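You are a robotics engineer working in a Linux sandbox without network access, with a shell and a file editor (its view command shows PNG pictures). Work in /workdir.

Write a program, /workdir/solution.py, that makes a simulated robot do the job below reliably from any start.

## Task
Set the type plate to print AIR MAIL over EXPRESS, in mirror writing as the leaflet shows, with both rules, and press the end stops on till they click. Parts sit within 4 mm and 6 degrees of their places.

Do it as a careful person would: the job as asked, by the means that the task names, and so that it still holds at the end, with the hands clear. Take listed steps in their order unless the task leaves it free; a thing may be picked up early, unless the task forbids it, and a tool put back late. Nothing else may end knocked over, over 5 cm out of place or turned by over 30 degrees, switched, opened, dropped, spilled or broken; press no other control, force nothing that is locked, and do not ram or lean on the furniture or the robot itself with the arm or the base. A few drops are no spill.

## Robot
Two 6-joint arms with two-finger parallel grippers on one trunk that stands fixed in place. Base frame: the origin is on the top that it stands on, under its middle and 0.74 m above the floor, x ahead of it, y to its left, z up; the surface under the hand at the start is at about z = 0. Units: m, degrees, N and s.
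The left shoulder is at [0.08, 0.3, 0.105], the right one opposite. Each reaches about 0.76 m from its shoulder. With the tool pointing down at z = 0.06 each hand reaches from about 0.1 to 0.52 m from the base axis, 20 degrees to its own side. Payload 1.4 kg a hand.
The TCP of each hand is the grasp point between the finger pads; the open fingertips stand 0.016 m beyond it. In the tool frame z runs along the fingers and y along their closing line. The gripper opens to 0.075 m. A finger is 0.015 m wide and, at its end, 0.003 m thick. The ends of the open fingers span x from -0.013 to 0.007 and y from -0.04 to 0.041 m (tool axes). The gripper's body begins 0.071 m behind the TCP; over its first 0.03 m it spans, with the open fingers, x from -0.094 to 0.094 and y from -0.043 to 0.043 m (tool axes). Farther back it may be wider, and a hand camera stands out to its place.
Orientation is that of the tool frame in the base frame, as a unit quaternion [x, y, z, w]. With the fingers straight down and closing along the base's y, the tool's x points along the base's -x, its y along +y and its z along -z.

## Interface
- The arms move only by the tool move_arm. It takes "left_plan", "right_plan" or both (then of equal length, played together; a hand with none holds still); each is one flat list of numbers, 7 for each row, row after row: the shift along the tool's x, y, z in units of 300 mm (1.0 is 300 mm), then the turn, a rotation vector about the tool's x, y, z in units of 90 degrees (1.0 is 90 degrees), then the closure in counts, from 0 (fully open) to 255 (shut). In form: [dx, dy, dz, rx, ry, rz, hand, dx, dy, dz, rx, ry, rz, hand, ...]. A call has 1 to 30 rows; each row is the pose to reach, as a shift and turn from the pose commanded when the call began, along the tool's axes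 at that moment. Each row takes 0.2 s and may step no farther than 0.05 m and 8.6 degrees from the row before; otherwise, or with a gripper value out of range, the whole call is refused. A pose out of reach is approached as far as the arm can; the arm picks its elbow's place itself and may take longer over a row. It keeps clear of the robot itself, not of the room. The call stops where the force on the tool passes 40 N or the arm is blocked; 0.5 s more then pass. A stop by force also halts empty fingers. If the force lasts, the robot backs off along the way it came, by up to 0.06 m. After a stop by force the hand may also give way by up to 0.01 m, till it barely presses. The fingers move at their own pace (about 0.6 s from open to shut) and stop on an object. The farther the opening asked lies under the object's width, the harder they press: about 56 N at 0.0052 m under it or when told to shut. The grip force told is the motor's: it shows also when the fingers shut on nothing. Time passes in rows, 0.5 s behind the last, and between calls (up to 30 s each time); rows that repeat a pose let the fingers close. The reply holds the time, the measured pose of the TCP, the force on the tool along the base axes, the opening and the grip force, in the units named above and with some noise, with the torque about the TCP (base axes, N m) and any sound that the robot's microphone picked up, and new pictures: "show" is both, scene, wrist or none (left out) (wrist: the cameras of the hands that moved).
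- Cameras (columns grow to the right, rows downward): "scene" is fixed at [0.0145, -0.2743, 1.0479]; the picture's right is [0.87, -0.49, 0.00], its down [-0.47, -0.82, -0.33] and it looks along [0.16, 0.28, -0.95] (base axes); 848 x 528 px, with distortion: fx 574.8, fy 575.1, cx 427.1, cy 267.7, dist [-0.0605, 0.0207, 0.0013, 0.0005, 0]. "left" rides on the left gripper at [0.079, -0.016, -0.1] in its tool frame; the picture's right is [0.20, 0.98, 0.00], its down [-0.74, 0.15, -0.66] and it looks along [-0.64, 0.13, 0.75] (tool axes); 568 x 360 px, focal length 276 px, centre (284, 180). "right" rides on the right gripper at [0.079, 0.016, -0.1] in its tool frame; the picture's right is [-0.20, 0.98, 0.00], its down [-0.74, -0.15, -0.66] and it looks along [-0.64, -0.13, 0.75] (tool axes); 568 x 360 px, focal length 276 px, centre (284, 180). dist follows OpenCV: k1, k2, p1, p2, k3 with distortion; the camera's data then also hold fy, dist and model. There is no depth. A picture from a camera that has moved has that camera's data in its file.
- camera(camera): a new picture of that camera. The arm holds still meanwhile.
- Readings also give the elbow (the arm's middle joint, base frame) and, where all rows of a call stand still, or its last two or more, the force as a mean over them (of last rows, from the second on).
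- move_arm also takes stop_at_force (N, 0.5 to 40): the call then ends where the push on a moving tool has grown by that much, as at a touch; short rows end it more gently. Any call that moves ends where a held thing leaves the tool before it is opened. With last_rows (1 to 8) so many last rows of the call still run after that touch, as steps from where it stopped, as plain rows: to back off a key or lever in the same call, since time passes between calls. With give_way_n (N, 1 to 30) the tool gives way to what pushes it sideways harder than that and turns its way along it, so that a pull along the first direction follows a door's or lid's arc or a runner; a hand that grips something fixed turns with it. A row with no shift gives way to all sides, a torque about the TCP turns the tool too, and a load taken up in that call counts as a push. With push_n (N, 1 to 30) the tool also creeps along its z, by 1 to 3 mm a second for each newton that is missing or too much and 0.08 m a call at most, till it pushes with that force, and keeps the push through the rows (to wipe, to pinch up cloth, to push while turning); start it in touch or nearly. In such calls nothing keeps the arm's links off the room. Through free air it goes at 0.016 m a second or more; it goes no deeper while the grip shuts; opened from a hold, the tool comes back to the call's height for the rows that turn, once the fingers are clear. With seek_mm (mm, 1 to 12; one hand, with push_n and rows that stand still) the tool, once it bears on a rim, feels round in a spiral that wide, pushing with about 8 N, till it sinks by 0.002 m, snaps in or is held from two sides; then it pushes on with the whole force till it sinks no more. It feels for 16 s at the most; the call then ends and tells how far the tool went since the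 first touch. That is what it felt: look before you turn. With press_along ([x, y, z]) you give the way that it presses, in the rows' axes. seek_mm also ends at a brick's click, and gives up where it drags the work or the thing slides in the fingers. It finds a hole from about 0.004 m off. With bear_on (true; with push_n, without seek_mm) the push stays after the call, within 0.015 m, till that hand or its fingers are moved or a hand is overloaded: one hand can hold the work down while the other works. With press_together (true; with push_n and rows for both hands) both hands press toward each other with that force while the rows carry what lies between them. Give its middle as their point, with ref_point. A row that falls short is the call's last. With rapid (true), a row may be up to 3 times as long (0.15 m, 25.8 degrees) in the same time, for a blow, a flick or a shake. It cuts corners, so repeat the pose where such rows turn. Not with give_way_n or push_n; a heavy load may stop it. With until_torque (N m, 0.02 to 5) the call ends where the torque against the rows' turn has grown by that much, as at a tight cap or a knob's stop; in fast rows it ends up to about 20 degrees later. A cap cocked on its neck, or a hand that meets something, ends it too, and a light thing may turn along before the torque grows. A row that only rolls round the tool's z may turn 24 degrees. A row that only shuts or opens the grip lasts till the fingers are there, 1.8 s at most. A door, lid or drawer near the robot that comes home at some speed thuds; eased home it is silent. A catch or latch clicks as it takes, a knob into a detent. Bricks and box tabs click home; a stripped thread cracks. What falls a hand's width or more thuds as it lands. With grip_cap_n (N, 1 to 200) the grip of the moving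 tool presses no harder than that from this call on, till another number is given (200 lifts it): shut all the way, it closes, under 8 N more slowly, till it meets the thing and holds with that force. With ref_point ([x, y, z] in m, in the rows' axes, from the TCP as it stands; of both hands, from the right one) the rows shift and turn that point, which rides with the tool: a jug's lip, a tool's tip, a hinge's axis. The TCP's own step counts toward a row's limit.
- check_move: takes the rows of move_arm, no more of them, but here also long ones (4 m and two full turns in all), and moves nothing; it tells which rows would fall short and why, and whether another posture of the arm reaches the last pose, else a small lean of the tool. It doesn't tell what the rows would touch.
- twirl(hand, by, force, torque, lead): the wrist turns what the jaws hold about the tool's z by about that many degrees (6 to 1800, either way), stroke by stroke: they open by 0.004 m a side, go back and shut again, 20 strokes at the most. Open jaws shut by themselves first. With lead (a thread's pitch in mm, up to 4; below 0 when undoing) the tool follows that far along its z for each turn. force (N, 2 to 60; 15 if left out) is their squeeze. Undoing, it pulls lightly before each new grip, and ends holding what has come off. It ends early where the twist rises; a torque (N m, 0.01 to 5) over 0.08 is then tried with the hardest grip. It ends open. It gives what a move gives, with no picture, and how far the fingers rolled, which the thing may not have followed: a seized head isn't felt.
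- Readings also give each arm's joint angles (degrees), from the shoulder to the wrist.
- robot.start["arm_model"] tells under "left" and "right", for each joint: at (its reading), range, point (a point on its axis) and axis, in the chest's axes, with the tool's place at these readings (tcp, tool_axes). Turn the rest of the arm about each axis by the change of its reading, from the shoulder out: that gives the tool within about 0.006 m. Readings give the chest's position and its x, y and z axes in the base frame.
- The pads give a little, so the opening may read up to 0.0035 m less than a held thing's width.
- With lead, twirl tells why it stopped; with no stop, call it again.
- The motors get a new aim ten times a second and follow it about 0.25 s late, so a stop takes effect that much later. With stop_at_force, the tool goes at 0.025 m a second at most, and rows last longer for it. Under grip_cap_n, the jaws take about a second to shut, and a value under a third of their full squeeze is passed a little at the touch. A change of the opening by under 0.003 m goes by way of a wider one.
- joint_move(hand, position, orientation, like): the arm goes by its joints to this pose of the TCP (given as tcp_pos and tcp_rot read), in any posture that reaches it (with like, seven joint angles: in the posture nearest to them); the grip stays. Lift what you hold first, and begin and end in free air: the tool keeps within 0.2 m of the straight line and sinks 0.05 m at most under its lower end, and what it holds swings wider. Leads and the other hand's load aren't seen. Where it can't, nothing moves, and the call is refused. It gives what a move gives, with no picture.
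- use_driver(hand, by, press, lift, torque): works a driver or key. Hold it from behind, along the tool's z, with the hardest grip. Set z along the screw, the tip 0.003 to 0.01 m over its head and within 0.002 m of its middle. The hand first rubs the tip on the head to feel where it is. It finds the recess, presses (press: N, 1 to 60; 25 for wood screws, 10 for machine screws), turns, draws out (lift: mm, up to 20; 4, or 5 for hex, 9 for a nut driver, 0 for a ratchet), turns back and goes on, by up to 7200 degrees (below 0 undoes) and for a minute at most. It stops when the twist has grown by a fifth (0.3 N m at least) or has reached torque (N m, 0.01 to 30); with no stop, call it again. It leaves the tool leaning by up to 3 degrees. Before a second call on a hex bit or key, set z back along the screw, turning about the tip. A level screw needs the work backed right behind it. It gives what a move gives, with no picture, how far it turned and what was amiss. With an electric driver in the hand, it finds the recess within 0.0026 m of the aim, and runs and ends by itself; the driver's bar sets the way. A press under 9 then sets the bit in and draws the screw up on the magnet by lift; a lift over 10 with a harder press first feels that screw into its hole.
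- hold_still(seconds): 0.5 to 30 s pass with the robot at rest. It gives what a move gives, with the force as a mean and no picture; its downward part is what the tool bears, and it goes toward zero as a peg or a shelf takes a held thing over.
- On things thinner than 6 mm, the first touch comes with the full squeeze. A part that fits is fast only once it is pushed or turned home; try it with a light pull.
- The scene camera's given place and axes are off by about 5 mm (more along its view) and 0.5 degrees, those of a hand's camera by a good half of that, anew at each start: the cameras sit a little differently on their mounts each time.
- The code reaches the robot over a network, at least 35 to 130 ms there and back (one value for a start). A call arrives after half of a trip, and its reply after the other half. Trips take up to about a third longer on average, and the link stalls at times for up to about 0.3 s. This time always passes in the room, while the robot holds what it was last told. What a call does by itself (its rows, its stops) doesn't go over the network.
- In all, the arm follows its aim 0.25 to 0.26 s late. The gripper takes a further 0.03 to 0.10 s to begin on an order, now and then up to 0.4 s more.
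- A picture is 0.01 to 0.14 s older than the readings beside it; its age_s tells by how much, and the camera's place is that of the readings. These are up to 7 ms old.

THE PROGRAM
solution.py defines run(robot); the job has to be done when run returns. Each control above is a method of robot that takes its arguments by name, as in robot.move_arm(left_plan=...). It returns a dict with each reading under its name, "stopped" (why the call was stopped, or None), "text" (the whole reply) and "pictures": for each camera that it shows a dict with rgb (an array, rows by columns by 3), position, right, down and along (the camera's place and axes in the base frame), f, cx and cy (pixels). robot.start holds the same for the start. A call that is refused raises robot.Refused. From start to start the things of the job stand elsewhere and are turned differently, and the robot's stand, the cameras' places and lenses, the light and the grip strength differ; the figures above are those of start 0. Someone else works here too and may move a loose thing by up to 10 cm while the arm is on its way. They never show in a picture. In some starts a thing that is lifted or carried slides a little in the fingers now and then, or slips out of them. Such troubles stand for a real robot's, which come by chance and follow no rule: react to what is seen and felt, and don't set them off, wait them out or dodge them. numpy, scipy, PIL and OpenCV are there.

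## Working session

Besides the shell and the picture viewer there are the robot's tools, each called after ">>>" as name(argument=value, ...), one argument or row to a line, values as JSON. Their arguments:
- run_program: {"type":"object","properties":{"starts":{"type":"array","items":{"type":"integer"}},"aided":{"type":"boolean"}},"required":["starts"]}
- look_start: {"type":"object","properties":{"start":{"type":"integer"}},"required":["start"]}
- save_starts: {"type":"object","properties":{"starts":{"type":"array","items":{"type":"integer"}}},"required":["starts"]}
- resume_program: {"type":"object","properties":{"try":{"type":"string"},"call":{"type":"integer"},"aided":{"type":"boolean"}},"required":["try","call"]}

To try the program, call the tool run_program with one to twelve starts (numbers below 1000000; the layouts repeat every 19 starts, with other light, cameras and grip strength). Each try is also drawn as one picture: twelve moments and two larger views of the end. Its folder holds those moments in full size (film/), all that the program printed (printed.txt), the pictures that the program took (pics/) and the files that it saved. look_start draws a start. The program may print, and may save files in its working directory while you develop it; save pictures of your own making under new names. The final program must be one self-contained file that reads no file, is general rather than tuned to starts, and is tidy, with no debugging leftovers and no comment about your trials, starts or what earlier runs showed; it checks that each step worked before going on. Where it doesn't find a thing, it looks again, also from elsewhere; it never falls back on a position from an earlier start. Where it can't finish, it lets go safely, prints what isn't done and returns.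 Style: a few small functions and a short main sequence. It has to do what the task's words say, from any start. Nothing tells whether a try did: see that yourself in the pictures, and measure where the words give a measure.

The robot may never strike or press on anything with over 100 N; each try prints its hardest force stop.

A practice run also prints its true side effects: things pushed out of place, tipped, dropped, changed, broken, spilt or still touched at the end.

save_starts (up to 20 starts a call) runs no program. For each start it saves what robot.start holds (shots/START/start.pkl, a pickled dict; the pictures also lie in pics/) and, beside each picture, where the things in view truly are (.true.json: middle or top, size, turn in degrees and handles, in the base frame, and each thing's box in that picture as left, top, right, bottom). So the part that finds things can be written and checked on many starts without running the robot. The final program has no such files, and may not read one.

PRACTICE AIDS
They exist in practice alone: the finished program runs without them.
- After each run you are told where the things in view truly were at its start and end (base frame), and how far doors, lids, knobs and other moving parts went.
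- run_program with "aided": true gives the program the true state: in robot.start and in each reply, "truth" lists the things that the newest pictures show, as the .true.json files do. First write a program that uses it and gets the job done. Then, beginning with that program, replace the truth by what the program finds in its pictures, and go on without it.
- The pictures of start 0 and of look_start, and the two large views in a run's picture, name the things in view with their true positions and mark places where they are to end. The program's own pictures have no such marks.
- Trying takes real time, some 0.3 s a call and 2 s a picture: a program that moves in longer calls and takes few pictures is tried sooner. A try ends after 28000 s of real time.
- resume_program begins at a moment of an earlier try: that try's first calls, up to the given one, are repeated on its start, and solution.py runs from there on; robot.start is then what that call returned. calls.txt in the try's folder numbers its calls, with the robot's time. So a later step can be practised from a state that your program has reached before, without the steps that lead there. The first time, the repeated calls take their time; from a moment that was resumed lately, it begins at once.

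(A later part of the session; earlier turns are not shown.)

```bash
cd /workdir && cat src/e_find.py src/g_arm.py
```

```text
# ---------------------------------------------------------------- finding things in a picture

BLOCK_KINDS = list(GLYPHS) + ["blank"]
YAWS = np.arange(72) * 5 * DEG
PATCH = np.stack(np.meshgrid(*[np.arange(-24, 25) * MM] * 2), -1)
WINDOW = np.linalg.norm(PATCH, axis=-1) < 23 * MM
INK_SHARE = 1.25
HALF_TURN = flat_pose(0, 0, np.pi)
ON_TABLE = np.array([0.01, 0.01, 1e-5, 1e-4, 1e-4, 0.1])


@dataclass(eq=False)
class Part:
    """A loose part; a block's evidence tells how well each letter in each yaw has matched it."""
    kind: str
    frame: np.ndarray
    score: float = 1.0
    evidence: np.ndarray = None
    seen_close: bool = False
    failures: list = field(default_factory=list)
    regrips: int = 0

    @property
    def place(self):
        return self.frame[:3, 3]

    @property
    def shape(self):
        return SHAPES[self.kind]

    def alike(self):
        """All the frames in which it looks the same."""
        return np.array([self.frame @ flat_pose(0, 0, 2 * np.pi * k / self.shape.turns) for k in range(self.shape.turns)])

    def matches(self, other):
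        same_sort = self.kind == other.kind or (self.kind in BLOCK_KINDS and other.kind in BLOCK_KINDS)
        return same_sort and np.linalg.norm(self.place - other.place) < 24 * MM

    def merge(self, other):
        """Take in a new sighting; a clear one that is at odds with the earlier ones replaces them."""
        yaw = yaw_of(other.frame)
        if self.kind in BLOCK_KINDS:
            at_odds = other.evidence.flat[self.evidence.argmax()] < other.evidence.max() * (1 - 0.1 / other.score)
            self.evidence = other.evidence + (0 if at_odds and other.score > 0.92 else self.evidence)
            kind, turn_index = np.unravel_index(self.evidence.argmax(), self.evidence.shape)
            self.kind, yaw = BLOCK_KINDS[kind], YAWS[turn_index]
        change = 0 if self.kind == "stop" else wrap(yaw - yaw_of(self.frame), 2 * np.pi / self.shape.turns)
        self.frame = flat_pose(*other.place[:2], yaw_of(self.frame) + change, other.place[2])

    def put_at(self, frame):
        if self.kind in BLOCK_KINDS:
            self.evidence = np.roll(self.evidence, round((yaw_of(frame) - yaw_of(self.frame)) / YAWS[1]), 1)
        self.frame = frame


class Plan:
    """A picture redrawn from above, for one height."""

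    def __init__(self, view, centre, half, step, height):
        self.step, self.origin = step, np.asarray(centre[:2]) - half
        axis = np.arange(0, 2 * half + step / 2, step)
        grid = np.stack(np.meshgrid(axis + self.origin[0], axis + self.origin[1], [height]), -1)[:, :, 0]
        pixels = view.project(grid)
        ahead = (grid - view.camera[:3, 3]) @ view.camera[:3, 2] > 0.02
        self.rgb, self.clear = sample(view.rgb, pixels), (sample(view.clear, pixels) > 0.99) & ahead
        self.bright = self.rgb @ BRIGHT
        self.green = self.clear & (self.rgb @ NOT_GREEN < -0.22 * self.bright) & (self.bright > 35)
        self.warm = self.clear & (self.rgb @ WARM > 0.17 * self.bright + 3)

    def mean(self, mask, radius, inner=0.0):
        """Mean of a mask over a disc or ring round each cell."""
        count = int(radius / self.step)
        distance = np.hypot(*np.ogrid[-count:count + 1, -count:count + 1]) * self.step
        kernel = ((distance <= radius) & (distance >= inner)).astype(np.float32)
        return cv2.filter2D(mask.astype(np.float32), -1, kernel / kernel.sum())

    def peaks(self, score, least, apart):
        score = cv2.GaussianBlur(score.astype(np.float32), (0, 0), 1)
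        cells = np.argwhere((score > least) & (score == ndimage.maximum_filter(score, int(apart / self.step) | 1)))
        return self.origin + cells[:, ::-1] * self.step


@lru_cache(maxsize=None)
def letter_faces():
    """One tall image of every letter's face in every turn."""
    turned = [PATCH @ turn(UP * yaw)[:2, :2] for yaw in YAWS]
    return np.float32(np.vstack([np.clip(0.5 - SHAPES[kind].ink_distance(grid) / MM, 0, 1)
                                 for kind in BLOCK_KINDS for grid in turned]))


def ink_templates(eye, blur):
    """The letters with their red walls, seen from a point given from the block's foot."""
    slant = np.clip(-eye[:2] / eye[2] * (RELIEF - BODY) / MM, -8, 8)
    walls = cv2.line(np.zeros((17, 17), np.uint8), (8, 8), np.int32(np.round(8 + slant)).tolist(), 1)
    inks = cv2.GaussianBlur(cv2.dilate(letter_faces(), walls), (0, 0), blur)
    return inks.reshape(len(BLOCK_KINDS), len(YAWS), -1)[:, :, WINDOW.ravel()]


def outline_templates(eye, blur):
    """A block's outline at the height of the ink, seen from a point given from its foot, for each yaw."""
    masks = np.zeros((len(YAWS),) + WINDOW.shape, np.uint8)
    for mask, yaw in zip(masks, YAWS):
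        corners = SHAPES["blank"].corners @ turn(UP * yaw).T
        level = corners + (eye - corners) * (RELIEF - corners[:, 2:]) / (eye[2] - corners[:, 2:])
        cv2.fillConvexPoly(mask, cv2.convexHull(np.int32((level[:, :2] * 0.97 / MM + 24) * 8)), 1, shift=3)
    return ndimage.gaussian_filter(np.float32(masks), (0, blur, blur))[:, WINDOW]


def read_block(view, spot, foot=0.0):
    """The block near this spot: its letter and pose, by correlation with every letter in every turn."""
    centre = np.append(spot, foot)
    eye, blur = view.camera[:3, 3] - centre, float(np.clip(view.pixel_size(centre) / MM, 1, 2.5))
    outlines = outline_templates(eye, blur)
    templates = (INK_SHARE * ink_templates(eye, blur) + outlines).reshape(-1, outlines.shape[1])
    plan = Plan(view, spot, 31 * MM, MM, foot + RELIEF)
    red = np.float32(plan.rgb @ RED / np.sqrt(plan.bright + 20))
    values, weights = (np.lib.stride_tricks.sliding_window_view(image, WINDOW.shape)[..., WINDOW].reshape(225, -1)
                       for image in (red, np.float32(plan.clear)))

    def correlate(shifts):
        weight = weights[shifts] / (weights[shifts].sum(1, keepdims=True) + 1)
        centred = values[shifts] - (weight * values[shifts]).sum(1, keepdims=True)
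        spread = weight @ (templates ** 2).T - (weight @ templates.T) ** 2
        return (weight * centred) @ templates.T / np.sqrt((weight * centred ** 2).sum(1)[:, None] * spread.clip(1e-3) + 1e-6)

    cells = np.argwhere(np.ones((15, 15)))
    coarse = np.flatnonzero((cells % 2 == 1).all(1))
    near = np.flatnonzero(np.abs(cells - cells[coarse[correlate(coarse).max(1).argmax()]]).max(1) <= 2)
    scores = correlate(near).reshape(len(near), len(BLOCK_KINDS), len(YAWS))
    cell, kind, yaw = np.unravel_index(scores.argmax(), scores.shape)
    frame = flat_pose(*(spot + (cells[near[cell], ::-1] - 7) * MM), YAWS[yaw], foot)
    visible = weights[near[cell]].mean()
    trust = (unit(eye)[2] * visible ** 2) ** 2 / blur
    return Part(BLOCK_KINDS[kind], frame, scores.max() - 0.3 * (1 - visible), trust * scores.max(0))


def find_blocks(view, plan):
    score = plan.mean(plan.warm, 13 * MM) - plan.mean(plan.warm, 32 * MM, 24 * MM)
    alone = plan.mean(plan.green, 36 * MM, 26 * MM) > 0.3
    blocks = [read_block(view, spot) for spot in plan.peaks(score * alone, 0.55, 30 * MM)]
    return [block for block in blocks if block.score > 0.75]


def find_stops(view, plan):
    shade = plan.mean(plan.bright * plan.green, 34 * MM, 22 * MM) / (plan.mean(plan.green, 34 * MM, 22 * MM) + 0.01)
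    dark = plan.clear & ~plan.green & ~plan.warm & (plan.bright < 0.95 * shade)
    score = plan.mean(dark, 11 * MM) - 2 * plan.mean(dark, 32 * MM, 22 * MM)
    alone = plan.mean(plan.green, 32 * MM, 22 * MM) > 0.6
    stops = [Part("stop", flat_pose(*spot, 0)) for spot in plan.peaks(score * alone, 0.55, 30 * MM)]
    for stop in stops:
        stop.score = fit_edges(view, SHAPES["stop"].edges, stop.frame, ON_TABLE + [0, 0, 0.01, 0, 0, 0], (4, 3, 2)).share
    return [stop for stop in stops if stop.score > 0.6]


def find_rules(view, centre, half):
    plan = Plan(view, centre, half, 1.5 * MM, RELIEF)
    red = np.float32(plan.rgb @ RED / (plan.bright + 20))
    ridge = plan.warm & (red > 0.1) & (red - cv2.GaussianBlur(red, (0, 0), 3) > 0.06)
    lines = cv2.HoughLinesP(np.uint8(ridge), 1, 0.5 * DEG, 40, minLineLength=60, maxLineGap=3)
    rules = []
    for ends in [] if lines is None else plan.origin + lines.reshape(-1, 2, 2) * plan.step:
        along = unit(ends[1] - ends[0])
        offsets = np.arange(-140, 141)[:, None] * MM
        strip = (ends.mean(0) + offsets * along)[:, None] + np.array([[-25], [-2], [0], [2], [25]]) * MM * [-along[1], along[0]]
        warm, green = (sample(np.float32(mask), (strip - plan.origin) / plan.step) > 0.5 for mask in (plan.warm, plan.green))
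        labels = ndimage.label(warm[:, 1:4].any(1))[0]
        run = labels == labels[140]
        middle = ends.mean(0) + offsets[run].mean() * along
        fresh = all(np.linalg.norm(rule.place[:2] - middle) > 15 * MM for rule in rules)
        if 145 < run.sum() < 190 and green[run][:, [0, 4]].mean(0).min() > 0.4 and fresh:
            rules.append(Part("rule", flat_pose(*middle, np.arctan2(along[1], along[0]))))
    return rules


def find_parts(view, centre, half):
    """The loose parts that stand on the table round this point."""
    plan = Plan(view, centre, half, 2 * MM, 0.6 * BODY)
    rules = find_rules(view, centre, half)
    blocks = [block for block in find_blocks(view, plan)
              if all((np.abs(apply(inv(rule.frame), block.place)[:2]) > [0.09, 0.014]).any() for rule in rules)]
    return rules + blocks + find_stops(view, plan)


def nearest_half_turn(frame, like):
    return frame @ HALF_TURN if abs(wrap(yaw_of(frame) - yaw_of(like))) > np.pi / 2 else frame


def find_plate(view, centre, half):
    """A rough pose of the plate, but for half a turn, and how well it stands out: 2 at the best."""
    plan = Plan(view, centre, half, 5 * MM, PLATE_TOP / 2)
    evidence = np.float32(plan.clear & ~plan.green & (plan.bright < 190)) - plan.green
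    grid = np.stack(np.meshgrid(*[np.arange(-32, 33) * plan.step] * 2), -1)
    best = (-np.inf, None)
    for yaw in YAWS[:36]:
        outside = (np.abs(grid @ turn(UP * yaw)[:2, :2]) - PLATE_HALF).max(-1)
        inner, rim = outside < 0, (outside > 4 * MM) & (outside < 24 * MM)
        score = cv2.filter2D(evidence, -1, np.float32(inner / inner.sum() - rim / rim.sum()), borderType=cv2.BORDER_CONSTANT)
        row, column = np.unravel_index(score.argmax(), score.shape)
        if score.max() > best[0]:
            best = (score.max(), flat_pose(*(plan.origin + np.array([column, row]) * plan.step), yaw))
    return best[1], best[0]


def fit_plate(view, rough, leeway):
    """Fits of the plate from a rough pose: this way round, and turned by half a turn."""
    frame = fit_edges(view, plate_outline, rough, leeway, (16, 10, 6, 3)).frame
    return [fit_edges(view, plate_edges, start, leeway, (5, 3, 2)) for start in (frame, frame @ HALF_TURN)]
# ---------------------------------------------------------------- one arm

LINK_LOADS = [(1, 1.0, (0, 0, 0.13)), (2, 0.8, (0.12, 0, 0.05)), (3, 0.4, (0.05, 0, 0.02)), (4, 0.35, (0.02, 0, 0)),
              (5, 0.6, (0.08, 0, -0.01))]
PLAY = np.array([0.18, 0.1, 0.1, 0.25, 0.2, 0.2]) * DEG


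def gravity_torques(side, joints):
    frames, torques = link_frames(side, joints), np.zeros(6)
    axes = np.array([frame[:3, :3] @ axis for frame, axis in zip(frames, JOINT_AXES)])
    origins = np.array([frame[:3, 3] for frame in frames[:6]])
    for link, mass, centre in LINK_LOADS:
        lever = apply(frames[link], centre) - origins
        torques += 9.8 * mass * (lever[:, 0] * axes[:, 1] - lever[:, 1] * axes[:, 0]) * (np.arange(6) <= link)
    return torques


class Calibration:
    """Kalman estimate of what lies between an arm's readings and its true pose: stand, joint zeros, sag and play."""

    def __init__(self, side):
        self.side = side
        self.state = np.concatenate([np.zeros(12), np.array([0, 0.05, 0.1, 0.3, 0.2, 0]) * DEG, np.zeros(6)])
        spread = np.concatenate([np.array([9, 9, 5]) * MM, np.array([0.4, 0.4, 0.8, 1.2, 1.5, 1.5, 3, 1.5, 2.5]) * DEG,
                                 np.array([0, 0.12, 0.15, 0.4, 0.4, 0]) * DEG, PLAY])
        self.covariance = np.diag(spread ** 2)

    def bend(self, joints, state):
        return state[6:12] + state[12:18] * gravity_torques(self.side, joints) + state[18:]

    def tool(self, joints, state=None):
        """The true pose of the tool at these readings."""
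        state = self.state if state is None else state
        return twist(state[:6]) @ forward(self.side, joints + self.bend(joints, state))

    def joints(self, tools):
        """The readings at which the tool truly has this pose, or these poses."""
        joints = inverse(self.side, inv(twist(self.state[:6])) @ tools)
        typical = np.median(joints.reshape(-1, 6), 0)
        return joints - self.bend(typical - self.state[6:12], self.state)

    def moved(self, change):
        """The play is taken up anew as the joints move."""
        keep = np.concatenate([np.ones(18), np.full(6, np.exp(-0.1 - np.abs(change).max() / (12 * DEG)))])
        self.state, self.covariance = self.state * keep, self.covariance * np.outer(keep, keep)
        self.covariance[18:, 18:] += np.diag(PLAY ** 2 * (1 - keep[18:] ** 2))

    def slopes(self, joints, frame):
        """How a thing seen at this pose would seem to move with each number of the state."""
        held = inv(self.tool(joints)) @ frame
        steps = np.eye(len(self.state)) * 1e-5
        return np.array([untwist(inv(frame) @ self.tool(joints, self.state + step) @ held) for step in steps]).T / 1e-5

    def spread(self, joints, frame):
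        slopes = self.slopes(joints, frame)
        return np.sqrt(np.diag(slopes @ self.covariance @ slopes.T))

    def learn(self, joints, fit, known, spread):
        """Learn from the fit of a thing whose pose is known within the spread, unless the two are at odds."""
        slopes, miss = self.slopes(joints, fit.frame), untwist(inv(fit.frame) @ known)
        noise = np.linalg.inv(fit.information + np.eye(6)) + np.diag(np.square(spread))
        total = np.linalg.inv(slopes @ self.covariance @ slopes.T + noise)
        if miss @ total @ miss > 30:
            return False
        gain = self.covariance @ slopes.T @ total
        self.state = self.state + gain @ miss
        self.covariance = self.covariance - gain @ slopes @ self.covariance
        return True


class Arm:
    """Moves one arm between true poses and keeps its latest readings and picture."""

    def __init__(self, robot, name):
        self.robot, self.name, self.side = robot, name, SIDES[name]
        self.calibration = Calibration(self.side)
        self.gains = white_balance(robot.start["pictures"][name])
        self.mount = camera_mount(self.side)
        self.joints, self.closure, self.adrift = None, 0, True
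        self.note(robot.start)
        self.command = forward(self.side, self.joints)

    def note(self, reply):
        self.reply, self.picture = reply, reply["pictures"].get(self.name)
        if self.picture:
            read = camera_pose(self.picture) @ inv(camera_mount(self.side))
        else:
            read = pose(Rotation.from_quat(self.read("tcp_rot")).as_matrix(), self.read("tcp_pos"))
        joints = inverse(self.side, read)
        if self.joints is not None:
            self.calibration.moved(joints - self.joints)
        self.joints = joints

    def read(self, quantity):
        return self.reply[f"{self.name}_{quantity}"]

    @property
    def tool(self):
        return self.calibration.tool(self.joints)

    def view(self):
        if not self.picture:
            self.picture = self.robot.camera(camera=self.name)["pictures"][self.name]
        tool = self.tool
        hand = [apply(tool, body) for body in hand_bodies(self.read("opening"))]
        return View(self.picture, tool @ self.mount, self.gains).without(hand, 3)

    def measure_mount(self):
        """Find the camera's place on the hand from the open fingers in its picture."""
        nominal = camera_mount(self.side)
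        fit = fit_edges(View(self.picture, nominal, self.gains), open_finger_edges, np.eye(4),
                        [0.003] * 3 + [0.004] * 3, (14, 10, 6, 4, 2.5))
        if fit.share > 0.6:
            self.mount = inv(fit.frame) @ nominal
        return fit.share > 0.6

    def anchor(self):
        """Make the commanded pose known by an absolute move; only in free air."""
        target = forward(self.side, np.clip(self.joints, JOINT_LOW, JOINT_HIGH))
        self.note(self.robot.joint_move(hand=self.name, position=target[:3, 3].tolist(), like=list(self.read("joint angles")),
                                        orientation=Rotation.from_matrix(target[:3, :3]).as_quat().tolist()))
        self.command, self.adrift = target, False

    def command_for(self, target, trim=False):
        """The pose to command for a true pose; with trim, the present lag is made up for."""
        lag = inverse(self.side, self.command) - self.joints if trim else 0
        return forward(self.side, np.clip(self.calibration.joints(target) + lag, JOINT_LOW, JOINT_HIGH))

    def send(self, commands, step=30 * MM, rest=0, look=False, **options):
        """Go through these commanded poses in short rows; False if the arm was stopped."""
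        poses = [self.command]
        for command in commands:
            start, way = poses[-1], untwist(inv(poses[-1]) @ command)
            count = int(max(np.linalg.norm(way[:3]) / step, np.linalg.norm(way[3:]) / (7.5 * DEG))) + 1
            poses += [blend(start, command, (k + 1) / count) for k in range(count)]
        poses = poses[1:] + poses[-1:] * rest
        while poses:
            batch, poses = poses[:30], poses[30:]
            rows = [np.append(untwist(inv(self.command) @ row) / np.repeat([0.3, np.pi / 2], 3), self.closure) for row in batch]
            show = "wrist" if look and not poses else "none"
            self.note(self.robot.move_arm(**{f"{self.name}_plan": np.ravel(rows).tolist()}, show=show, **options))
            self.command = batch[-1]
            if self.reply["stopped"] or "push_n" in options:
                trace("stopped", self, self.reply["stopped"], self.read("wrist_force"))
                self.command, self.adrift = forward(self.side, self.joints), True
            if self.reply["stopped"]:
                return False
        return True

    def move(self, target, trim=False, **options):
        return self.send([self.command_for(target, trim)], **options)

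    def rise(self, height, **options):
        return self.send([raised(self.command, height)], **options)

    def open_to(self, opening):
        """Set the opening for the moves that follow."""
        self.closure = int(round(255 * np.clip(1 - opening / FULL_OPENING, 0, 1)))

    def grip(self, opening, **options):
        self.open_to(opening)
        return self.send([], rest=3, **options)
```

```bash
cd /workdir && cat src/h_bench.py src/i_plan.py
```

```text
# ---------------------------------------------------------------- the map of the table

AREA_CENTRE, AREA_HALF, CELL = np.array([0.3, 0.0]), 0.8, 5 * MM
SEEN_LOWER = 0.8 * MM
AREA_SHAPE = (round(2 * AREA_HALF / CELL) + 1,) * 2


def map_value(grid, points):
    cells = np.clip(np.round((points[..., :2] - AREA_CENTRE + AREA_HALF) / CELL).astype(int), 0, AREA_SHAPE[0] - 1)
    return grid[cells[..., 1], cells[..., 0]]


def box_distance(points, frame, hull):
    local = apply(inv(frame), points)
    return np.linalg.norm(np.maximum(np.maximum(local - hull.max(0), hull.min(0) - local), 0), axis=-1)


def is_bare(view, part):
    """Whether the picture shows the table where this part should be."""
    pixels = view.project(apply(part.frame, part.shape.corners * [0.6, 0.6, 0.4] + UP * 6 * MM))
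    pixels = np.linspace(pixels, pixels[::-1], 7)
    colours, clear = sample(view.rgb, pixels), sample(view.clear, pixels) > 0.99
    green = colours @ NOT_GREEN < -0.22 * (colours @ BRIGHT)
    return clear.mean() > 0.5 and green[clear].mean() > 0.8


class Bench:
    """What is known of the table: the plate, the parts set in it, the loose parts, free ground and tall things."""

    def __init__(self):
        self.plate, self.way_round, self.placed, self.parts = None, 0, [], []
        self.known, self.green, self.white = np.zeros((3,) + AREA_SHAPE, bool)
        self.free_room = self.tall_room = None

    def note_plate(self, view):
        """Find the plate in the fixed camera's view; once the hands have seen it, only a clear shift near by counts."""
        centre, half = (self.plate[:3, 3], 0.26) if self.way_round else (AREA_CENTRE, 0.55)
        rough, score = find_plate(view, centre, half)
        if score < 1.5:
            return
        frame = fit_plate(view, rough, ON_TABLE)[0].frame
        if not self.way_round:
            self.plate = frame
        elif np.linalg.norm(frame[:3, 3] - centre) > 8 * MM or abs(wrap(yaw_of(frame) - yaw_of(self.plate), np.pi)) > 3 * DEG:
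            self.plate = nearest_half_turn(frame, self.plate)

    def note_ground(self, view):
        """Map the bare table, and the white boards and walls that stand round it."""
        plan = Plan(view, AREA_CENTRE, AREA_HALF, CELL, 0.0)
        self.known |= plan.clear
        self.green[plan.clear] = plan.green[plan.clear]
        self.white[plan.clear] = (~plan.green & ~plan.warm & (plan.bright > 150))[plan.clear]
        white = self.white.copy()
        if self.plate is not None:
            cells = np.argwhere(white)
            points = np.column_stack([plan.origin + cells[:, ::-1] * CELL, np.zeros(len(cells))])
            white[tuple(cells[box_distance(points, self.plate, PLATE_HULL) < 25 * MM].T)] = False
        white = white[tuple(ndimage.distance_transform_edt(~self.known, return_distances=False, return_indices=True))]
        white = cv2.morphologyEx(np.uint8(white), cv2.MORPH_CLOSE, np.ones((9, 9)))
        tall = cv2.morphologyEx(white, cv2.MORPH_OPEN, np.ones((9, 9))) > 0
        self.tall_room = (ndimage.distance_transform_edt(~tall) - ndimage.distance_transform_edt(tall)) * CELL
        self.free_room = ndimage.distance_transform_edt(ndimage.median_filter(self.green, 3)) * CELL

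    def note_parts(self, view, centre, half):
        """Bring the loose parts round this point up to date; returns those that were seen."""
        if self.plate is not None:
            view = view.without([apply(self.plate, PLATE_HULL)] + self.placed_hulls(self.plate), 0)
        seen = []
        for found in find_parts(view, centre, half):
            part = next((part for part in self.parts if part.matches(found)), found)
            if part is found:
                self.parts.append(found)
            else:
                part.merge(found)
            seen.append(part)
        rules = [part for part in self.parts if part.kind == "rule"]
        self.parts = [part for part in self.parts if (part in seen or not is_bare(view, part)) and (
            part in rules or all(box_distance(part.place, rule.frame, rule.shape.hull) > 8 * MM for rule in rules))]
        return [part for part in seen if part in self.parts]

    def forget(self, part):
        self.parts = [other for other in self.parts if other is not part]

    def placed_hulls(self, plate):
        return [apply(plate @ part.frame, part.shape.hull) for part in self.placed]

    def landmarks(self, view):
        """Edges in the plate's frame: those of the plate that its parts leave in sight, and the nearer letters."""
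        eye = apply(inv(self.plate), view.camera[:3, 3])
        rows = plate_edges(eye)
        clear = view.without(self.placed_hulls(self.plate), 3).clear
        rows = [rows[sample(clear, view.project(apply(self.plate, rows[:, :3]))) > 0.99]]
        for part in self.placed:
            if part.kind in GLYPHS and unit(eye - part.place - UP * RELIEF)[2] > 0.5:
                ink = part.shape.edges(eye - part.place)
                rows.append(ink[(ink[:, 9:] == RED).all(1)][::3] + np.r_[part.place - UP * SEEN_LOWER, np.zeros(9)])
        return np.vstack(rows)

    def room(self, points, but=None):
        """Distance from these points to all that lies on the table."""
        boxes = [(part.frame, part.shape.hull) for part in self.parts if part is not but] + [(self.plate, PLATE_HULL)]
        boxes += [(self.plate @ part.frame, part.shape.hull) for part in self.placed]
        return np.min([box_distance(points, frame, hull) for frame, hull in boxes], 0)

    def free_frames(self, kind):
        """Poses on the bare table, twelve yaws for each spot, and the room that a part would have in them."""
        spots = np.mgrid[0.12:0.66:0.045, -0.54:0.55:0.045].reshape(2, -1).T
        spots = spots[map_value(self.free_room, spots) > 30 * MM]
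        frames = np.array([[flat_pose(*spot, yaw) for yaw in YAWS[::6]] for spot in spots]).reshape(-1, 12, 4, 4)
        foot = box(*SHAPES[kind].half, 0, 0)[:4]
        points = apply(frames, np.linspace(foot, np.roll(foot, 1, 0), 5).reshape(-1, 3))
        room = np.minimum(map_value(self.free_room, points), self.room(points)).min(-1)
        keep = room.max(1) > 18 * MM
        return frames[keep], room[keep]
# ---------------------------------------------------------------- choosing grips and paths

HOVER, TIP_HEIGHT, FINGER_GAP = 50 * MM, 11 * MM, 8 * MM
REGRIP_COST, TOO_COSTLY = 1.0, 40.0
PAD = np.array([[7, 0, -20], [7, 0, 16], [-5.5, 0, 16], [-37.4, 0, -20]]) * MM
# Points of the hand in the tool frame, their radius, and how far they keep from an upright post of the robot.
HAND_POINTS = np.array([[0, 0, 0], [-30, 0, -40], [85, 0, -112], [-40, 0, -85]]) * MM
HAND_RADII = np.array([28, 45, 35, 58]) * MM
POST_DISTANCES = np.array([95, 95, 88, 120]) * MM
BOARD_SLOPE = 0.2


@dataclass(eq=False)
class Grip:
    """The tool's pose in the frame of a part, the width held, and whether the part can be set in the plate so."""
    tool: np.ndarray
    width: float
    cost: float
    sets: bool


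@dataclass
class Move:
    """A pick; the part then goes to a spot on the table for a new grip or, with no spot, into the plate."""
    cost: float
    arm: Arm
    part: Part
    frame: np.ndarray
    grip: Grip
    spot: np.ndarray


def pad_pose(lean):
    """Tool pose at which the pads lie over the middle of a part, their tips above the rim of a channel."""
    tool = tool_pose((0, 0, 0), 0, lean)
    outline = apply(tool, np.linspace(PAD[:-1], PAD[1:], 40).reshape(-1, 3))
    height = TIP_HEIGHT - outline[:, 2].min()
    touching = outline[outline[:, 2] + height <= BODY, 0]
    return shift(-(touching.min() + touching.max()) / 2, 0, height) @ tool


@lru_cache(maxsize=None)
def grips_for(kind):
    """A rule is held off its middle so that the camera sees one end; a block, a little away from its neighbour."""
    grips = []
    for quarter in range(0, 4, 1 if kind in BLOCK_KINDS else 2):
        for lean in (-30, -15, 0, 15, 25, 35, 45):
            tool = flat_pose(0, 0, quarter * np.pi / 2) @ shift(-30 * MM * (kind == "rule")) @ pad_pose(lean * DEG)
            tool = shift(-3 * MM * (kind in BLOCK_KINDS and quarter % 2 == 0)) @ tool
            sets = quarter % 2 == 0 and (15 if kind in BLOCK_KINDS else 0) <= lean <= 35
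            grips.append(Grip(tool, 2 * SHAPES[kind].half[1 - quarter % 2], 0.3 * ((lean - 12) / 30) ** 2, sets))
    return grips


def squeeze(room, comfort):
    """A cost that is nought with comfortable room, one with none, and grows fast beyond."""
    return np.clip(1 - room / comfort, 0, None) ** 3


def board_room(bench, side, tools, joints):
    """Distance of the hand and the wrist's motor from the boards, which lean backward."""
    swing, pitch = joints[..., 0], joints[..., 1:4].sum(-1)
    outward = np.stack([np.cos(swing) * np.sin(pitch), np.sin(swing) * np.sin(pitch), np.cos(pitch)], -1)
    motor = apply(tools, -(TOOL_OFFSET @ TOOL_AXES)[None]) + 0.06 * outward[..., None, :]
    points = np.concatenate([apply(tools, HAND_POINTS), motor], -2)
    return (map_value(bench.tall_room, points) + BOARD_SLOPE * points[..., 2] - np.append(HAND_RADII, 0.04)).min(-1)


def pose_cost(arm, bench, tools):
    """How near a stack of tool poses comes to the joints' limits, the robot itself and the boards."""
    joints = arm.calibration.joints(tools)
    cost = np.where(joint_room(joints) < 1.5 * DEG, 1e3, 3 * squeeze(joint_room(joints), 16 * DEG))
    points = apply(tools, HAND_POINTS)[..., :2]
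    for post, more in ((arm_root(arm.side), 0), (np.zeros(3), 0), (arm_root(-arm.side), 30 * MM)):
        cost += 4 * squeeze((np.linalg.norm(points - post[:2], axis=-1) - POST_DISTANCES - more).min(-1), 20 * MM)
    return cost + 3 * squeeze(board_room(bench, arm.side, tools, joints), 30 * MM)


def grip_cost(arm, bench, frames, grip, but=None, in_plate=False):
    """Cost of holding a part so, in each of a stack of poses, and of lifting it from there."""
    tools = frames @ grip.tool
    cost = grip.cost + np.maximum(pose_cost(arm, bench, tools), pose_cost(arm, bench, raised(tools, HOVER)))
    camera = apply(tools, np.array([[75, 0, -100]]) * MM)
    cost += 3 * squeeze(np.minimum(bench.room(camera, but), camera[..., 2])[..., 0] - 22 * MM, 12 * MM)
    if in_plate:
        return cost
    across = grip.width / 2 + FINGER_GAP + 3 * MM
    fingers = np.array([[x, sign * across, z] for x, z in ((0, 12 * MM), (-15 * MM, 0)) for sign in (1, -1)])
    return cost + 3 * squeeze(bench.room(apply(tools, fingers), but).min(-1) - 7 * MM, 8 * MM)


def plan_move(bench, arms, parts, slot):
    """The first move on the cheapest way of one of these like parts to its slot, with up to two regrips."""
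    kind = parts[0].kind
    ways = [(arm, grip) for arm in arms for grip in grips_for(kind)]
    goal = (bench.plate @ slot)[None]
    setting = np.array([grip_cost(arm, bench, goal, grip, in_plate=True)[0] if grip.sets else np.inf for arm, grip in ways])
    picking = [np.array([grip_cost(arm, bench, part.alike(), grip, part) + 2 * part.failures.count((arm, grip))
                         for arm, grip in ways]) for part in parts]
    staging, spots = np.full(len(ways), np.inf), [None] * len(ways)
    if min((costs.min(1) + setting).min() for costs in picking) > setting.min() + REGRIP_COST:
        staging, spots = staging_costs(bench, ways, kind, setting)
    moves = []
    for part, costs in zip(parts, picking):
        regrip = staging + REGRIP_COST * (1 + part.regrips)
        total = costs + np.minimum(setting, regrip)[:, None]
        way, alike = np.unravel_index(total.argmin(), total.shape)
        spot = spots[way] if regrip[way] < setting[way] else None
        moves.append(Move(total.min(), ways[way][0], part, part.alike()[alike], ways[way][1], spot))
    return min(moves, key=lambda move: move.cost)


def lying_cost(bench, frames, room):
    return 2 * squeeze(room - 15 * MM, 25 * MM) + 0.3 * np.linalg.norm(frames[..., :2, 3] - bench.plate[:2, 3], axis=-1)


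def staging_costs(bench, ways, kind, setting):
    """For each way to hold a part: the cost of going on by way of a spot on the table, and the best spot."""
    frames, room = bench.free_frames(kind)
    if not len(frames):
        return np.full(len(ways), np.inf), [None] * len(ways)
    holding = np.array([grip_cost(arm, bench, frames, grip) for arm, grip in ways])
    lying = lying_cost(bench, frames, room)
    onward = setting
    for _ in range(2):
        value = (holding + onward[:, None, None]).min(0)
        value = np.min([np.roll(value, 12 * k // SHAPES[kind].turns, 1) for k in range(SHAPES[kind].turns)], 0)
        via = (holding + lying + value).reshape(len(ways), -1)
        onward = np.minimum(setting, via.min(1) + REGRIP_COST)
    return via.min(1), frames.reshape(-1, 4, 4)[via.argmin(1)]


def polar(side, tool):
    """A tool pose as swing, radius, height, heading against the swing, and tilt."""
    out = tool[:3, 3] - arm_root(side)
    swing, heading = np.arctan2(out[1], out[0]), yaw_of(tool @ np.diag([-1.0, 1, -1, 1]))
    tilt = turn_vector(turn(-UP * heading) @ tool[:3, :3] @ np.diag([-1.0, 1, -1]))
    return np.array([swing, np.hypot(*out[:2]), tool[2, 3], wrap(heading - swing), *tilt])


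def from_polar(side, numbers):
    swing, radius, height, heading = numbers[:4]
    place = arm_root(side) * [1, 1, 0] + [radius * np.cos(swing), radius * np.sin(swing), height]
    return pose(turn(UP * (swing + heading)) @ turn(numbers[4:]) @ np.diag([-1.0, 1, -1]), place)


def plan_path(arm, bench, goal):
    """Poses round the arm's axis to the goal, bowed in or out as far as it takes to keep clear."""
    first, last = polar(arm.side, arm.tool), polar(arm.side, goal)
    count = int(max(np.linalg.norm(goal[:3, 3] - arm.tool[:3, 3]) / 0.05, abs(last[3] - first[3]) / (20 * DEG))) + 1
    shares = np.arange(1, count + 1)[:, None] / count
    bow = np.sqrt(np.sin(np.pi * shares).clip(0)) * np.eye(7)[1]
    depths = np.array([0, -0.03, 0.03, -0.06, 0.06, -0.1, -0.15])
    paths = np.array([[from_polar(arm.side, numbers) for numbers in first + shares * (last - first) + depth * bow]
                      for depth in depths])
    return paths[np.argmin(pose_cost(arm, bench, paths).mean(1) + 3 * np.abs(depths))]


def plan_look(arm, bench, point, height, aside=0.0):
    """Cost and pose for a steep look at a point, turned aside from the arm's direction by about that much."""
    swing = polar(arm.side, shift(*point))[0]
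    options = np.array(list(itertools.product(np.radians(range(-105, 106, 15)), np.radians([-20, 0, 15, 30, 45]),
                                              (0, 0.04, 0.08, 0.13, 0.18))))
    tools = np.array([tool_pose(point, swing + heading, lean) for heading, lean, _ in options])
    tools[:, :2, 3] -= options[:, 2:] * np.column_stack([np.cos(swing + options[:, 0]), np.sin(swing + options[:, 0])])
    tools[:, 2, 3] = height
    cost = pose_cost(arm, bench, tools) + np.abs(options - [aside, 0, 0]) @ [0.4, 0.6, 6]
    return cost.min(), tools[cost.argmin()]


def tucked_pose(side, swing):
    return from_polar(side, [swing, 0.225, 0.14, 0, 0, -25 * DEG, 0])


def parking_swing(arm, bench, widest=75 * DEG):
    """How far the tucked arm can swing outward before it nears a board or wall."""
    swings = arm.side * np.arange(0, widest + DEG, 5 * DEG)
    tools = np.array([tucked_pose(arm.side, swing) for swing in swings])
    room = board_room(bench, arm.side, tools, inverse(arm.side, tools))
    return swings[max(0, np.cumprod(room > 50 * MM).sum() - 1)]
```

```bash
cd /workdir && cat src/j_hand.py src/k_job.py
```

```text
# ---------------------------------------------------------------- looking, picking and setting

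TRAVEL_HEIGHT = 75 * MM
IN_SIGHT = np.array([0.005] * 3 + [0.04] * 3)
EXACT = np.array([0.3 * MM] * 3 + [0.1 * DEG] * 3)


class Setback(Exception):
    """A step has not worked; the job goes on from a fresh look."""


def between_pads(seen, planned):
    """Pose of a part in the tool frame once the pads have centred and squared it."""
    change = untwist(seen @ inv(planned))
    frame = pose(turn(change[3:] * [0, 1, 0]) @ planned[:3, :3], seen[:3, 3])
    frame[1, 3] = planned[1, 3]
    return frame


class Setter(Arm):
    """An arm that looks at, picks, carries and sets parts."""

    def __init__(self, robot, name, bench):
        super().__init__(robot, name)
        self.bench = bench
        self.parked = self.calibrated = False
        self.held = self.hold = self.grasp = self.width = None

    def check(self, fine, trouble):
        if not fine:
            raise Setback(trouble)

    def lift(self):
        if self.tool[2, 3] < TRAVEL_HEIGHT - 10 * MM:
            self.rise(TRAVEL_HEIGHT + 5 * MM - self.tool[2, 3], step=10 * MM)
        if self.adrift:
            self.anchor()

    def travel(self, goal, look=True):
        self.parked = False
        self.lift()
        path = [self.command_for(tool) for tool in plan_path(self, self.bench, goal)]
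        self.check(self.send(path, rest=2 * look, look=look), "the way is blocked")

    def tuck(self, swing):
        """Draw the hand in toward the arm's axis and swing it there."""
        now = polar(self.side, self.tool)[0]
        self.travel(tucked_pose(self.side, np.clip(now * self.side, -50 * DEG, np.pi) * self.side), look=False)
        self.travel(tucked_pose(self.side, swing), look=False)

    def park(self):
        if not self.parked:
            self.tuck(parking_swing(self, self.bench))
            self.parked = True

    def look_at(self, point, height, aside=0.0):
        """Take a steep look at a point, if that is within reach."""
        cost, tool = plan_look(self, self.bench, point, height, aside)
        if cost < 3:
            self.travel(tool)
        return cost < 3

    def take_plate(self, fit):
        """Correct the arm's calibration, or else the map, by a fit of the plate; returns the plate as it is seen."""
        trace("plate", self, fit.hits, fit.share, fit.least_share, untwist(inv(self.bench.plate) @ fit.frame))
        self.check(fit.hits > 15 and fit.share > 0.45 and fit.least_share > 0.3, "the plate is not where it was")
        seen = inv(self.tool) @ fit.frame
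        self.calibration.learn(self.joints, fit, self.bench.plate, EXACT)
        self.bench.plate = levelled(self.tool @ seen)
        return self.tool @ seen

    def see_plate(self):
        view = self.view().without([apply(self.tool @ self.hold, self.held.shape.hull)] if self.held else [])
        landmarks = self.bench.landmarks(view)
        return self.take_plate(fit_edges(view, lambda _: landmarks, self.bench.plate, IN_SIGHT / [1, 1, 1, 2, 2, 2], (7, 5, 3, 2)))

    def search_plate(self):
        """Find the plate anywhere near its place on the map, and weigh which way round it lies."""
        view, bench = self.view(), self.bench
        rough = find_plate(view, bench.plate[:3, 3], 0.25)[0]
        fits = fit_plate(view, nearest_half_turn(rough, bench.plate), 3 * IN_SIGHT)
        bench.way_round += 0 if bench.placed else fits[0].hits - fits[1].hits
        trace("way round", self, fits[0].hits, fits[1].hits)
        if bench.way_round < 0:
            bench.plate, bench.way_round, fits = bench.plate @ HALF_TURN, -bench.way_round, fits[::-1]
        self.take_plate(fits[0])

    def calibrate(self):
        """Learn the arm's errors from three looks at the plate."""
        for height, aside in ((0.11, 0), (0.09, 35 * DEG), (0.08, -35 * DEG)):
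            if self.look_at(self.bench.plate[:3, 3], height, aside):
                self.search_plate()
        self.calibrated = True

    def see_parts(self, point, half=0.13):
        """Bring the map up to date from the present picture; returns the parts seen."""
        seen = self.bench.note_parts(self.view(), point, half)
        for part in seen:
            part.seen_close |= unit(self.view().camera[:3, 3] - part.place)[2] > 0.6
        return seen

    def see_part(self, part, reaches):
        """Refine the pose of a part on the table, and learn from it how the hand stands to the table."""
        fit = fit_edges(self.view(), part.shape.edges, part.frame, IN_SIGHT, reaches)
        trace("part", self, part, fit.hits, fit.share, untwist(inv(part.frame) @ fit.frame))
        if fit.share < 0.55:
            return False
        seen = inv(self.tool) @ fit.frame
        self.calibration.learn(self.joints, fit, levelled(fit.frame), [0.01, 0.01, (3 if part.kind == "rule" else 1) * MM, DEG, DEG, 0.1])
        frame = fit_edges(self.view(), part.shape.edges, levelled(self.tool @ seen), ON_TABLE, (4, 3, 2)).frame
        part.frame = flat_pose(*frame[:2, 3], yaw_of(part.frame if part.kind == "stop" else frame))
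        return True

    def view_of(self, frame, plate):
        """The present view without the set parts that stand before this pose."""
        view = self.view()
        eye = view.camera[:2, 3]
        nearest = np.linalg.norm(frame[:2, 3] - eye) - 8 * MM
        return view.without([hull for hull in self.bench.placed_hulls(plate) if np.linalg.norm(hull.mean(0)[:2] - eye) < nearest])

    def see_held(self, widely=False):
        """Follow the part in the fingers, at the distance from the camera that it had at the grip; whether it has stayed."""
        self.check(self.read("opening") > self.width - 5 * MM, "the part has slipped out")
        frame, grasp = self.tool @ self.hold, self.tool @ self.grasp
        view = self.view_of(frame, self.bench.plate)
        sight, closing = unit(apply(inv(frame), view.camera[:3, 3]) - UP * BODY), self.hold[1, :3]
        across = np.cross(sight, closing)
        leeway = np.diag(np.r_[0, 0, 0, 0.005 + 0.005 * np.abs(closing)] ** 2)
        leeway[:3, :3] = sum(np.outer(way, way) for way in (3 * MM * across, 0.3 * MM * sight, 0.7 * MM * closing))
        fits = [fit_edges(view, self.held.shape.edges, grasp, leeway, (5, 3, 2), frame @ shift(*across * slide * MM))
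                for slide in ((0, -3, 3, -6, 6, -9, 9) if widely else (0,))]
        fit = max(fits, key=lambda fit: fit.hits if fit is not fits[0] else 1.3 * fit.hits + 3)
        self.hold = inv(self.tool) @ fit.frame
        trace("held", self, [fit.hits for fit in fits], fit.share, untwist(inv(self.grasp) @ self.hold))
        return np.linalg.norm((self.hold - self.grasp)[:3, 3]) < 4 * MM and (fit.share > 0.25 or not widely)

    def approach(self, move):
        """Hover over a part and make sure that it is the one expected, lying as expected."""
        part, kind, part.frame = move.part, move.part.kind, move.frame
        self.open_to(FULL_OPENING)
        self.travel(raised(part.frame @ move.grip.tool, HOVER))
        self.see_parts(part.place)
        self.check(part in self.bench.parts and part.kind == kind, "the part is not the one expected")
        if not self.see_part(part, (10, 6, 4, 2)):
            self.bench.forget(part)
            raise Setback("the part is not where it was")
        change = untwist(inv(move.frame) @ part.frame)
        self.check(np.linalg.norm(change[:2]) < 20 * MM and abs(change[5]) < 12 * DEG, "the part lies otherwise")

    def pick(self, move):
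        part, grip = move.part, move.grip
        part.failures.append((self, grip))
        self.approach(move)
        self.open_to(grip.width + 2 * FINGER_GAP)
        for height in (17 * MM, 0):
            target = raised(part.frame @ grip.tool, height)
            self.check(self.move(target, trim=not height, step=10 * MM, rest=2, look=True), "the way down is blocked")
            self.check(self.see_part(part, (8, 4, 3, 2)), "the part has moved")
        self.hold = self.grasp = between_pads(inv(self.tool) @ part.frame, inv(grip.tool))
        trace("grasp", self, untwist(grip.tool @ self.grasp))
        self.grip(0)
        self.check(-3.5 * MM < self.read("opening") - grip.width < 2 * MM, "the grip has missed")
        self.held, self.width = part, grip.width
        self.bench.forget(part)
        part.failures.pop()
        self.rise(HOVER, step=15 * MM, rest=1, look=True)
        self.see_held(widely=True)

    def let_go(self):
        """Open a little, so as to touch no neighbour, and draw back."""
        self.grip(self.width + 9 * MM)
        part, self.held = self.held, None
        self.rise(22 * MM, step=11 * MM)
        self.open_to(FULL_OPENING)
        self.rise(8 * MM, rest=3, look=True)
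        return part

    def put_down(self, spot):
        self.travel(raised(spot @ inv(self.hold), HOVER))
        self.see_held(widely=True)
        self.move(raised(spot @ inv(self.hold), 8 * MM))
        self.move(raised(spot @ inv(self.hold), -3 * MM), step=4 * MM)
        self.held.put_at(levelled(self.tool @ self.hold))
        self.held.regrips += 1
        self.bench.parts.append(self.held)
        self.let_go()

    def miss(self, target):
        """The plate as it is seen, and how far the held part is from a pose on it."""
        self.check(self.see_held(widely=target[2, 3] > PLATE_FLOOR + RELIEF), "the part has slid in the fingers")
        plate = self.see_plate()
        return plate, untwist(inv(plate @ target) @ self.tool @ self.hold)

    def aim(self, target, tolerance):
        """Bring the held part to a pose over the plate by sight; False if it rests on something."""
        plate = self.bench.plate
        for _ in range(6):
            self.move(plate @ target @ inv(self.hold), trim=True, step=10 * MM, rest=2, look=True)
            plate, miss = self.miss(target)
            trace("aim", self, miss)
            if (np.abs(miss) < tolerance).all() or miss[2] > 5 * MM:
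                break
        return miss[2] < 5 * MM

    def sink(self, entry):
        """Lower the held block or rule into its channel; whether it is down."""
        length = self.held.shape.half[0]
        along = 0.8 * MM if self.held.kind == "rule" else 2 * MM
        if not self.aim(raised(entry, 9 * MM), [along, 0.8 * MM, 2 * MM, 0.03, 0.03, min(0.025, 0.6 * MM / length)]):
            return False
        self.rise(-16 * MM, step=2 * MM, look=True)
        miss = self.miss(entry)[1]
        trace("sunk", self, miss, self.read("wrist_force"))
        return miss[2] + abs(miss[4]) * length < 3.5 * MM

    def close_up(self, slot):
        """Slide the held block along its channel till it lies against its neighbour."""
        self.rise(4 * MM, look=True)
        for _ in range(3):
            plate, miss = self.miss(slot)
            trace("slide", self, miss, self.read("wrist_force"))
            if miss[0] > -0.7 * MM:
                return
            self.send([shift(*plate[:3, 0] * (2 * MM - miss[0])) @ self.command], step=2 * MM, rest=1, look=True)

    def press_on(self, slot):
        """Press the held end stop on to its pin; whether it clicked home."""
        if not self.aim(raised(slot, 14 * MM), [0.6 * MM, 0.6 * MM, 2 * MM, 0.03, 0.03, 1]):
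            return False
        self.rise(-18 * MM, step=2 * MM, look=True)
        trace("stop down", self, self.miss(slot)[1], self.read("wrist_force"), self.reply["text"][-200:])
        self.send([], rest=15, push_n=25, press_along=(self.tool[:3, :3].T @ -UP).tolist(), look=True)
        trace("stop pressed", self, self.miss(slot)[1], self.read("wrist_force"), self.reply["text"][-200:])
        return self.miss(slot)[1][2] < 2 * MM

    def entry(self, slot):
        """Where the held part goes down: a block leaves a gap to its neighbour."""
        if self.held.kind not in BLOCK_KINDS:
            return slot
        line = [part.place[0] - PITCH for part in self.bench.placed if abs(part.place[1] - slot[1, 3]) < 10 * MM]
        return shift(min(line + [slot[0, 3]]) - 5 * MM, *slot[1:3, 3])

    def see_set(self, part):
        """Measure where a part sits on the plate."""
        plate = self.see_plate()
        leeway = np.array([3 * MM, 0.5 * MM, 0.3 * MM, 0.005, 0.005, 0.01])
        fit = fit_edges(self.view_of(plate @ part.frame, plate), part.shape.edges, raised(plate @ part.frame, -SEEN_LOWER), leeway, (6, 4, 2.5, 2))
        trace("set", self, Part(part.kind, fit.frame), fit.hits, fit.share, untwist(inv(plate @ part.frame) @ fit.frame))
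        return inv(plate) @ fit.frame

    def set_in(self, slot):
        entry = self.entry(slot)
        self.travel(raised(self.bench.plate @ entry @ inv(self.hold), HOVER - 5 * MM))
        self.miss(raised(entry, HOVER))
        seat = self.press_on if self.held.kind == "stop" else self.sink
        for _ in range(4):
            self.aim(raised(entry, 27 * MM), [2 * MM, 2 * MM, 3 * MM, 1, 1, 1])
            if seat(entry):
                break
            self.rise(27 * MM, step=8 * MM)
        else:
            raise Setback("the part does not go in")
        if self.held.kind in BLOCK_KINDS:
            self.close_up(slot)
        self.held.frame = slot
        part = self.let_go()
        self.bench.placed.append(part)
        part.frame = shift(self.see_set(part)[0, 3], *slot[1:3, 3])
# ---------------------------------------------------------------- the job

def setting_order():
    """Each part with its pose on the plate, in the leaflet's order: the lines from the right, rules, end stops."""
    steps = []
    for line, (_, wall, middle, _) in zip((["A", "I", "R", "blank", "M", "A", "I", "L"], "EXPRESS"), CHANNELS):
        steps += [(kind, shift(wall - (k + 0.5) * PITCH, middle, PLATE_FLOOR)) for k, kind in enumerate(line)]
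    steps += [("rule", shift(0, middle, PLATE_FLOOR)) for middle in CHANNELS[2:, 2]]
    return steps + [("stop", shift(*pin, PLATE_FLOOR)) for pin in PINS]


class Job:
    def __init__(self, robot):
        self.robot, self.bench = robot, Bench()
        self.arms = [Setter(robot, name, self.bench) for name in SIDES]

    def survey(self, picture=None):
        """Bring the map up to date from the fixed camera."""
        picture = picture or self.robot.camera(camera="scene")["pictures"]["scene"]
        arms = [body for arm in self.arms for body in arm_bodies(arm.side, arm.joints)]
        view = View(picture, camera_pose(picture), white_balance(picture)).without(arms)
        self.bench.note_plate(view)
        self.bench.note_ground(view)
        self.bench.note_parts(view, AREA_CENTRE, 0.65)
        trace("survey", self.bench)

    def prepare(self):
        """Move the arms out of the fixed camera's view, map the table and calibrate the arms."""
        self.survey(self.robot.start["pictures"]["scene"])
        for arm in self.arms:
            arm.measure_mount()
            arm.anchor()
            arm.move(tucked_pose(arm.side, arm.joints[0]))
        self.survey()
        for arm in self.arms:
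            arm.park()
        self.survey()
        self.use(min(self.arms, key=lambda arm: np.linalg.norm(arm_root(arm.side) - self.bench.plate[:3, 3])))

    def use(self, arm):
        for other in self.arms:
            if other is not arm:
                other.park()
        if not arm.calibrated:
            arm.calibrate()
        return arm

    def loose(self, kind):
        return [part for part in self.bench.parts if part.kind == kind]

    def search(self, kind):
        """Look for a part of this kind with the fixed camera, then with the hands."""
        for arm in self.arms:
            arm.park()
        self.survey()
        doubtful = [part for part in self.bench.parts if kind in BLOCK_KINDS and part.kind in BLOCK_KINDS and not part.seen_close]
        doubtful.sort(key=lambda part: -part.evidence[BLOCK_KINDS.index(kind)].max() / part.evidence.max())
        grid = np.mgrid[0.14:0.7:0.13, -0.52:0.53:0.13, 0:1].reshape(3, -1).T
        grid = sorted(grid[map_value(self.bench.tall_room, grid) > 0], key=lambda point: np.linalg.norm(point - self.bench.plate[:3, 3]))
        for point in [part.place for part in doubtful[:4]] + grid:
            if self.loose(kind):
                return
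            arm = min(self.arms, key=lambda arm: plan_look(arm, self.bench, point, 0.09)[0])
            if self.use(arm).look_at(point, 0.09):
                arm.see_parts(point, 0.2)

    def recover(self, arm):
        """After a setback: empty the hand and take stock."""
        arm.lift()
        self.survey()
        if arm.held and arm.read("opening") > arm.width - 5 * MM:
            frames, room = self.bench.free_frames(arm.held.kind)
            cost = grip_cost(arm, self.bench, frames, Grip(inv(arm.hold), arm.width, 0, False)) + lying_cost(self.bench, frames, room)
            arm.put_down(frames.reshape(-1, 4, 4)[cost.argmin()])
        arm.held = None
        for other in self.arms:
            other.park()
        self.survey()

    def place(self, kind, slot):
        """Bring a part of this kind into its slot; whether that worked."""
        for _ in range(8):
            if not self.loose(kind):
                self.search(kind)
            if not self.loose(kind):
                return False
            move = plan_move(self.bench, self.arms, self.loose(kind), slot)
            trace("move", move)
            if move.cost > TOO_COSTLY:
                return False
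            try:
                arm = self.use(move.arm)
                arm.pick(move)
                if move.spot is None:
                    arm.set_in(slot)
                    return True
                arm.put_down(move.spot)
            except Setback as trouble:
                print(f"{kind}: {trouble}")
                self.recover(move.arm)
        return False


def run(robot):
    job = Job(robot)
    job.prepare()
    steps = setting_order()
    while steps and job.place(*steps[0]):
        steps.pop(0)
    for arm in job.arms:
        arm.park()
    print("Not set: " + ", ".join(kind for kind, _ in steps) if steps else "The plate is set.")
```

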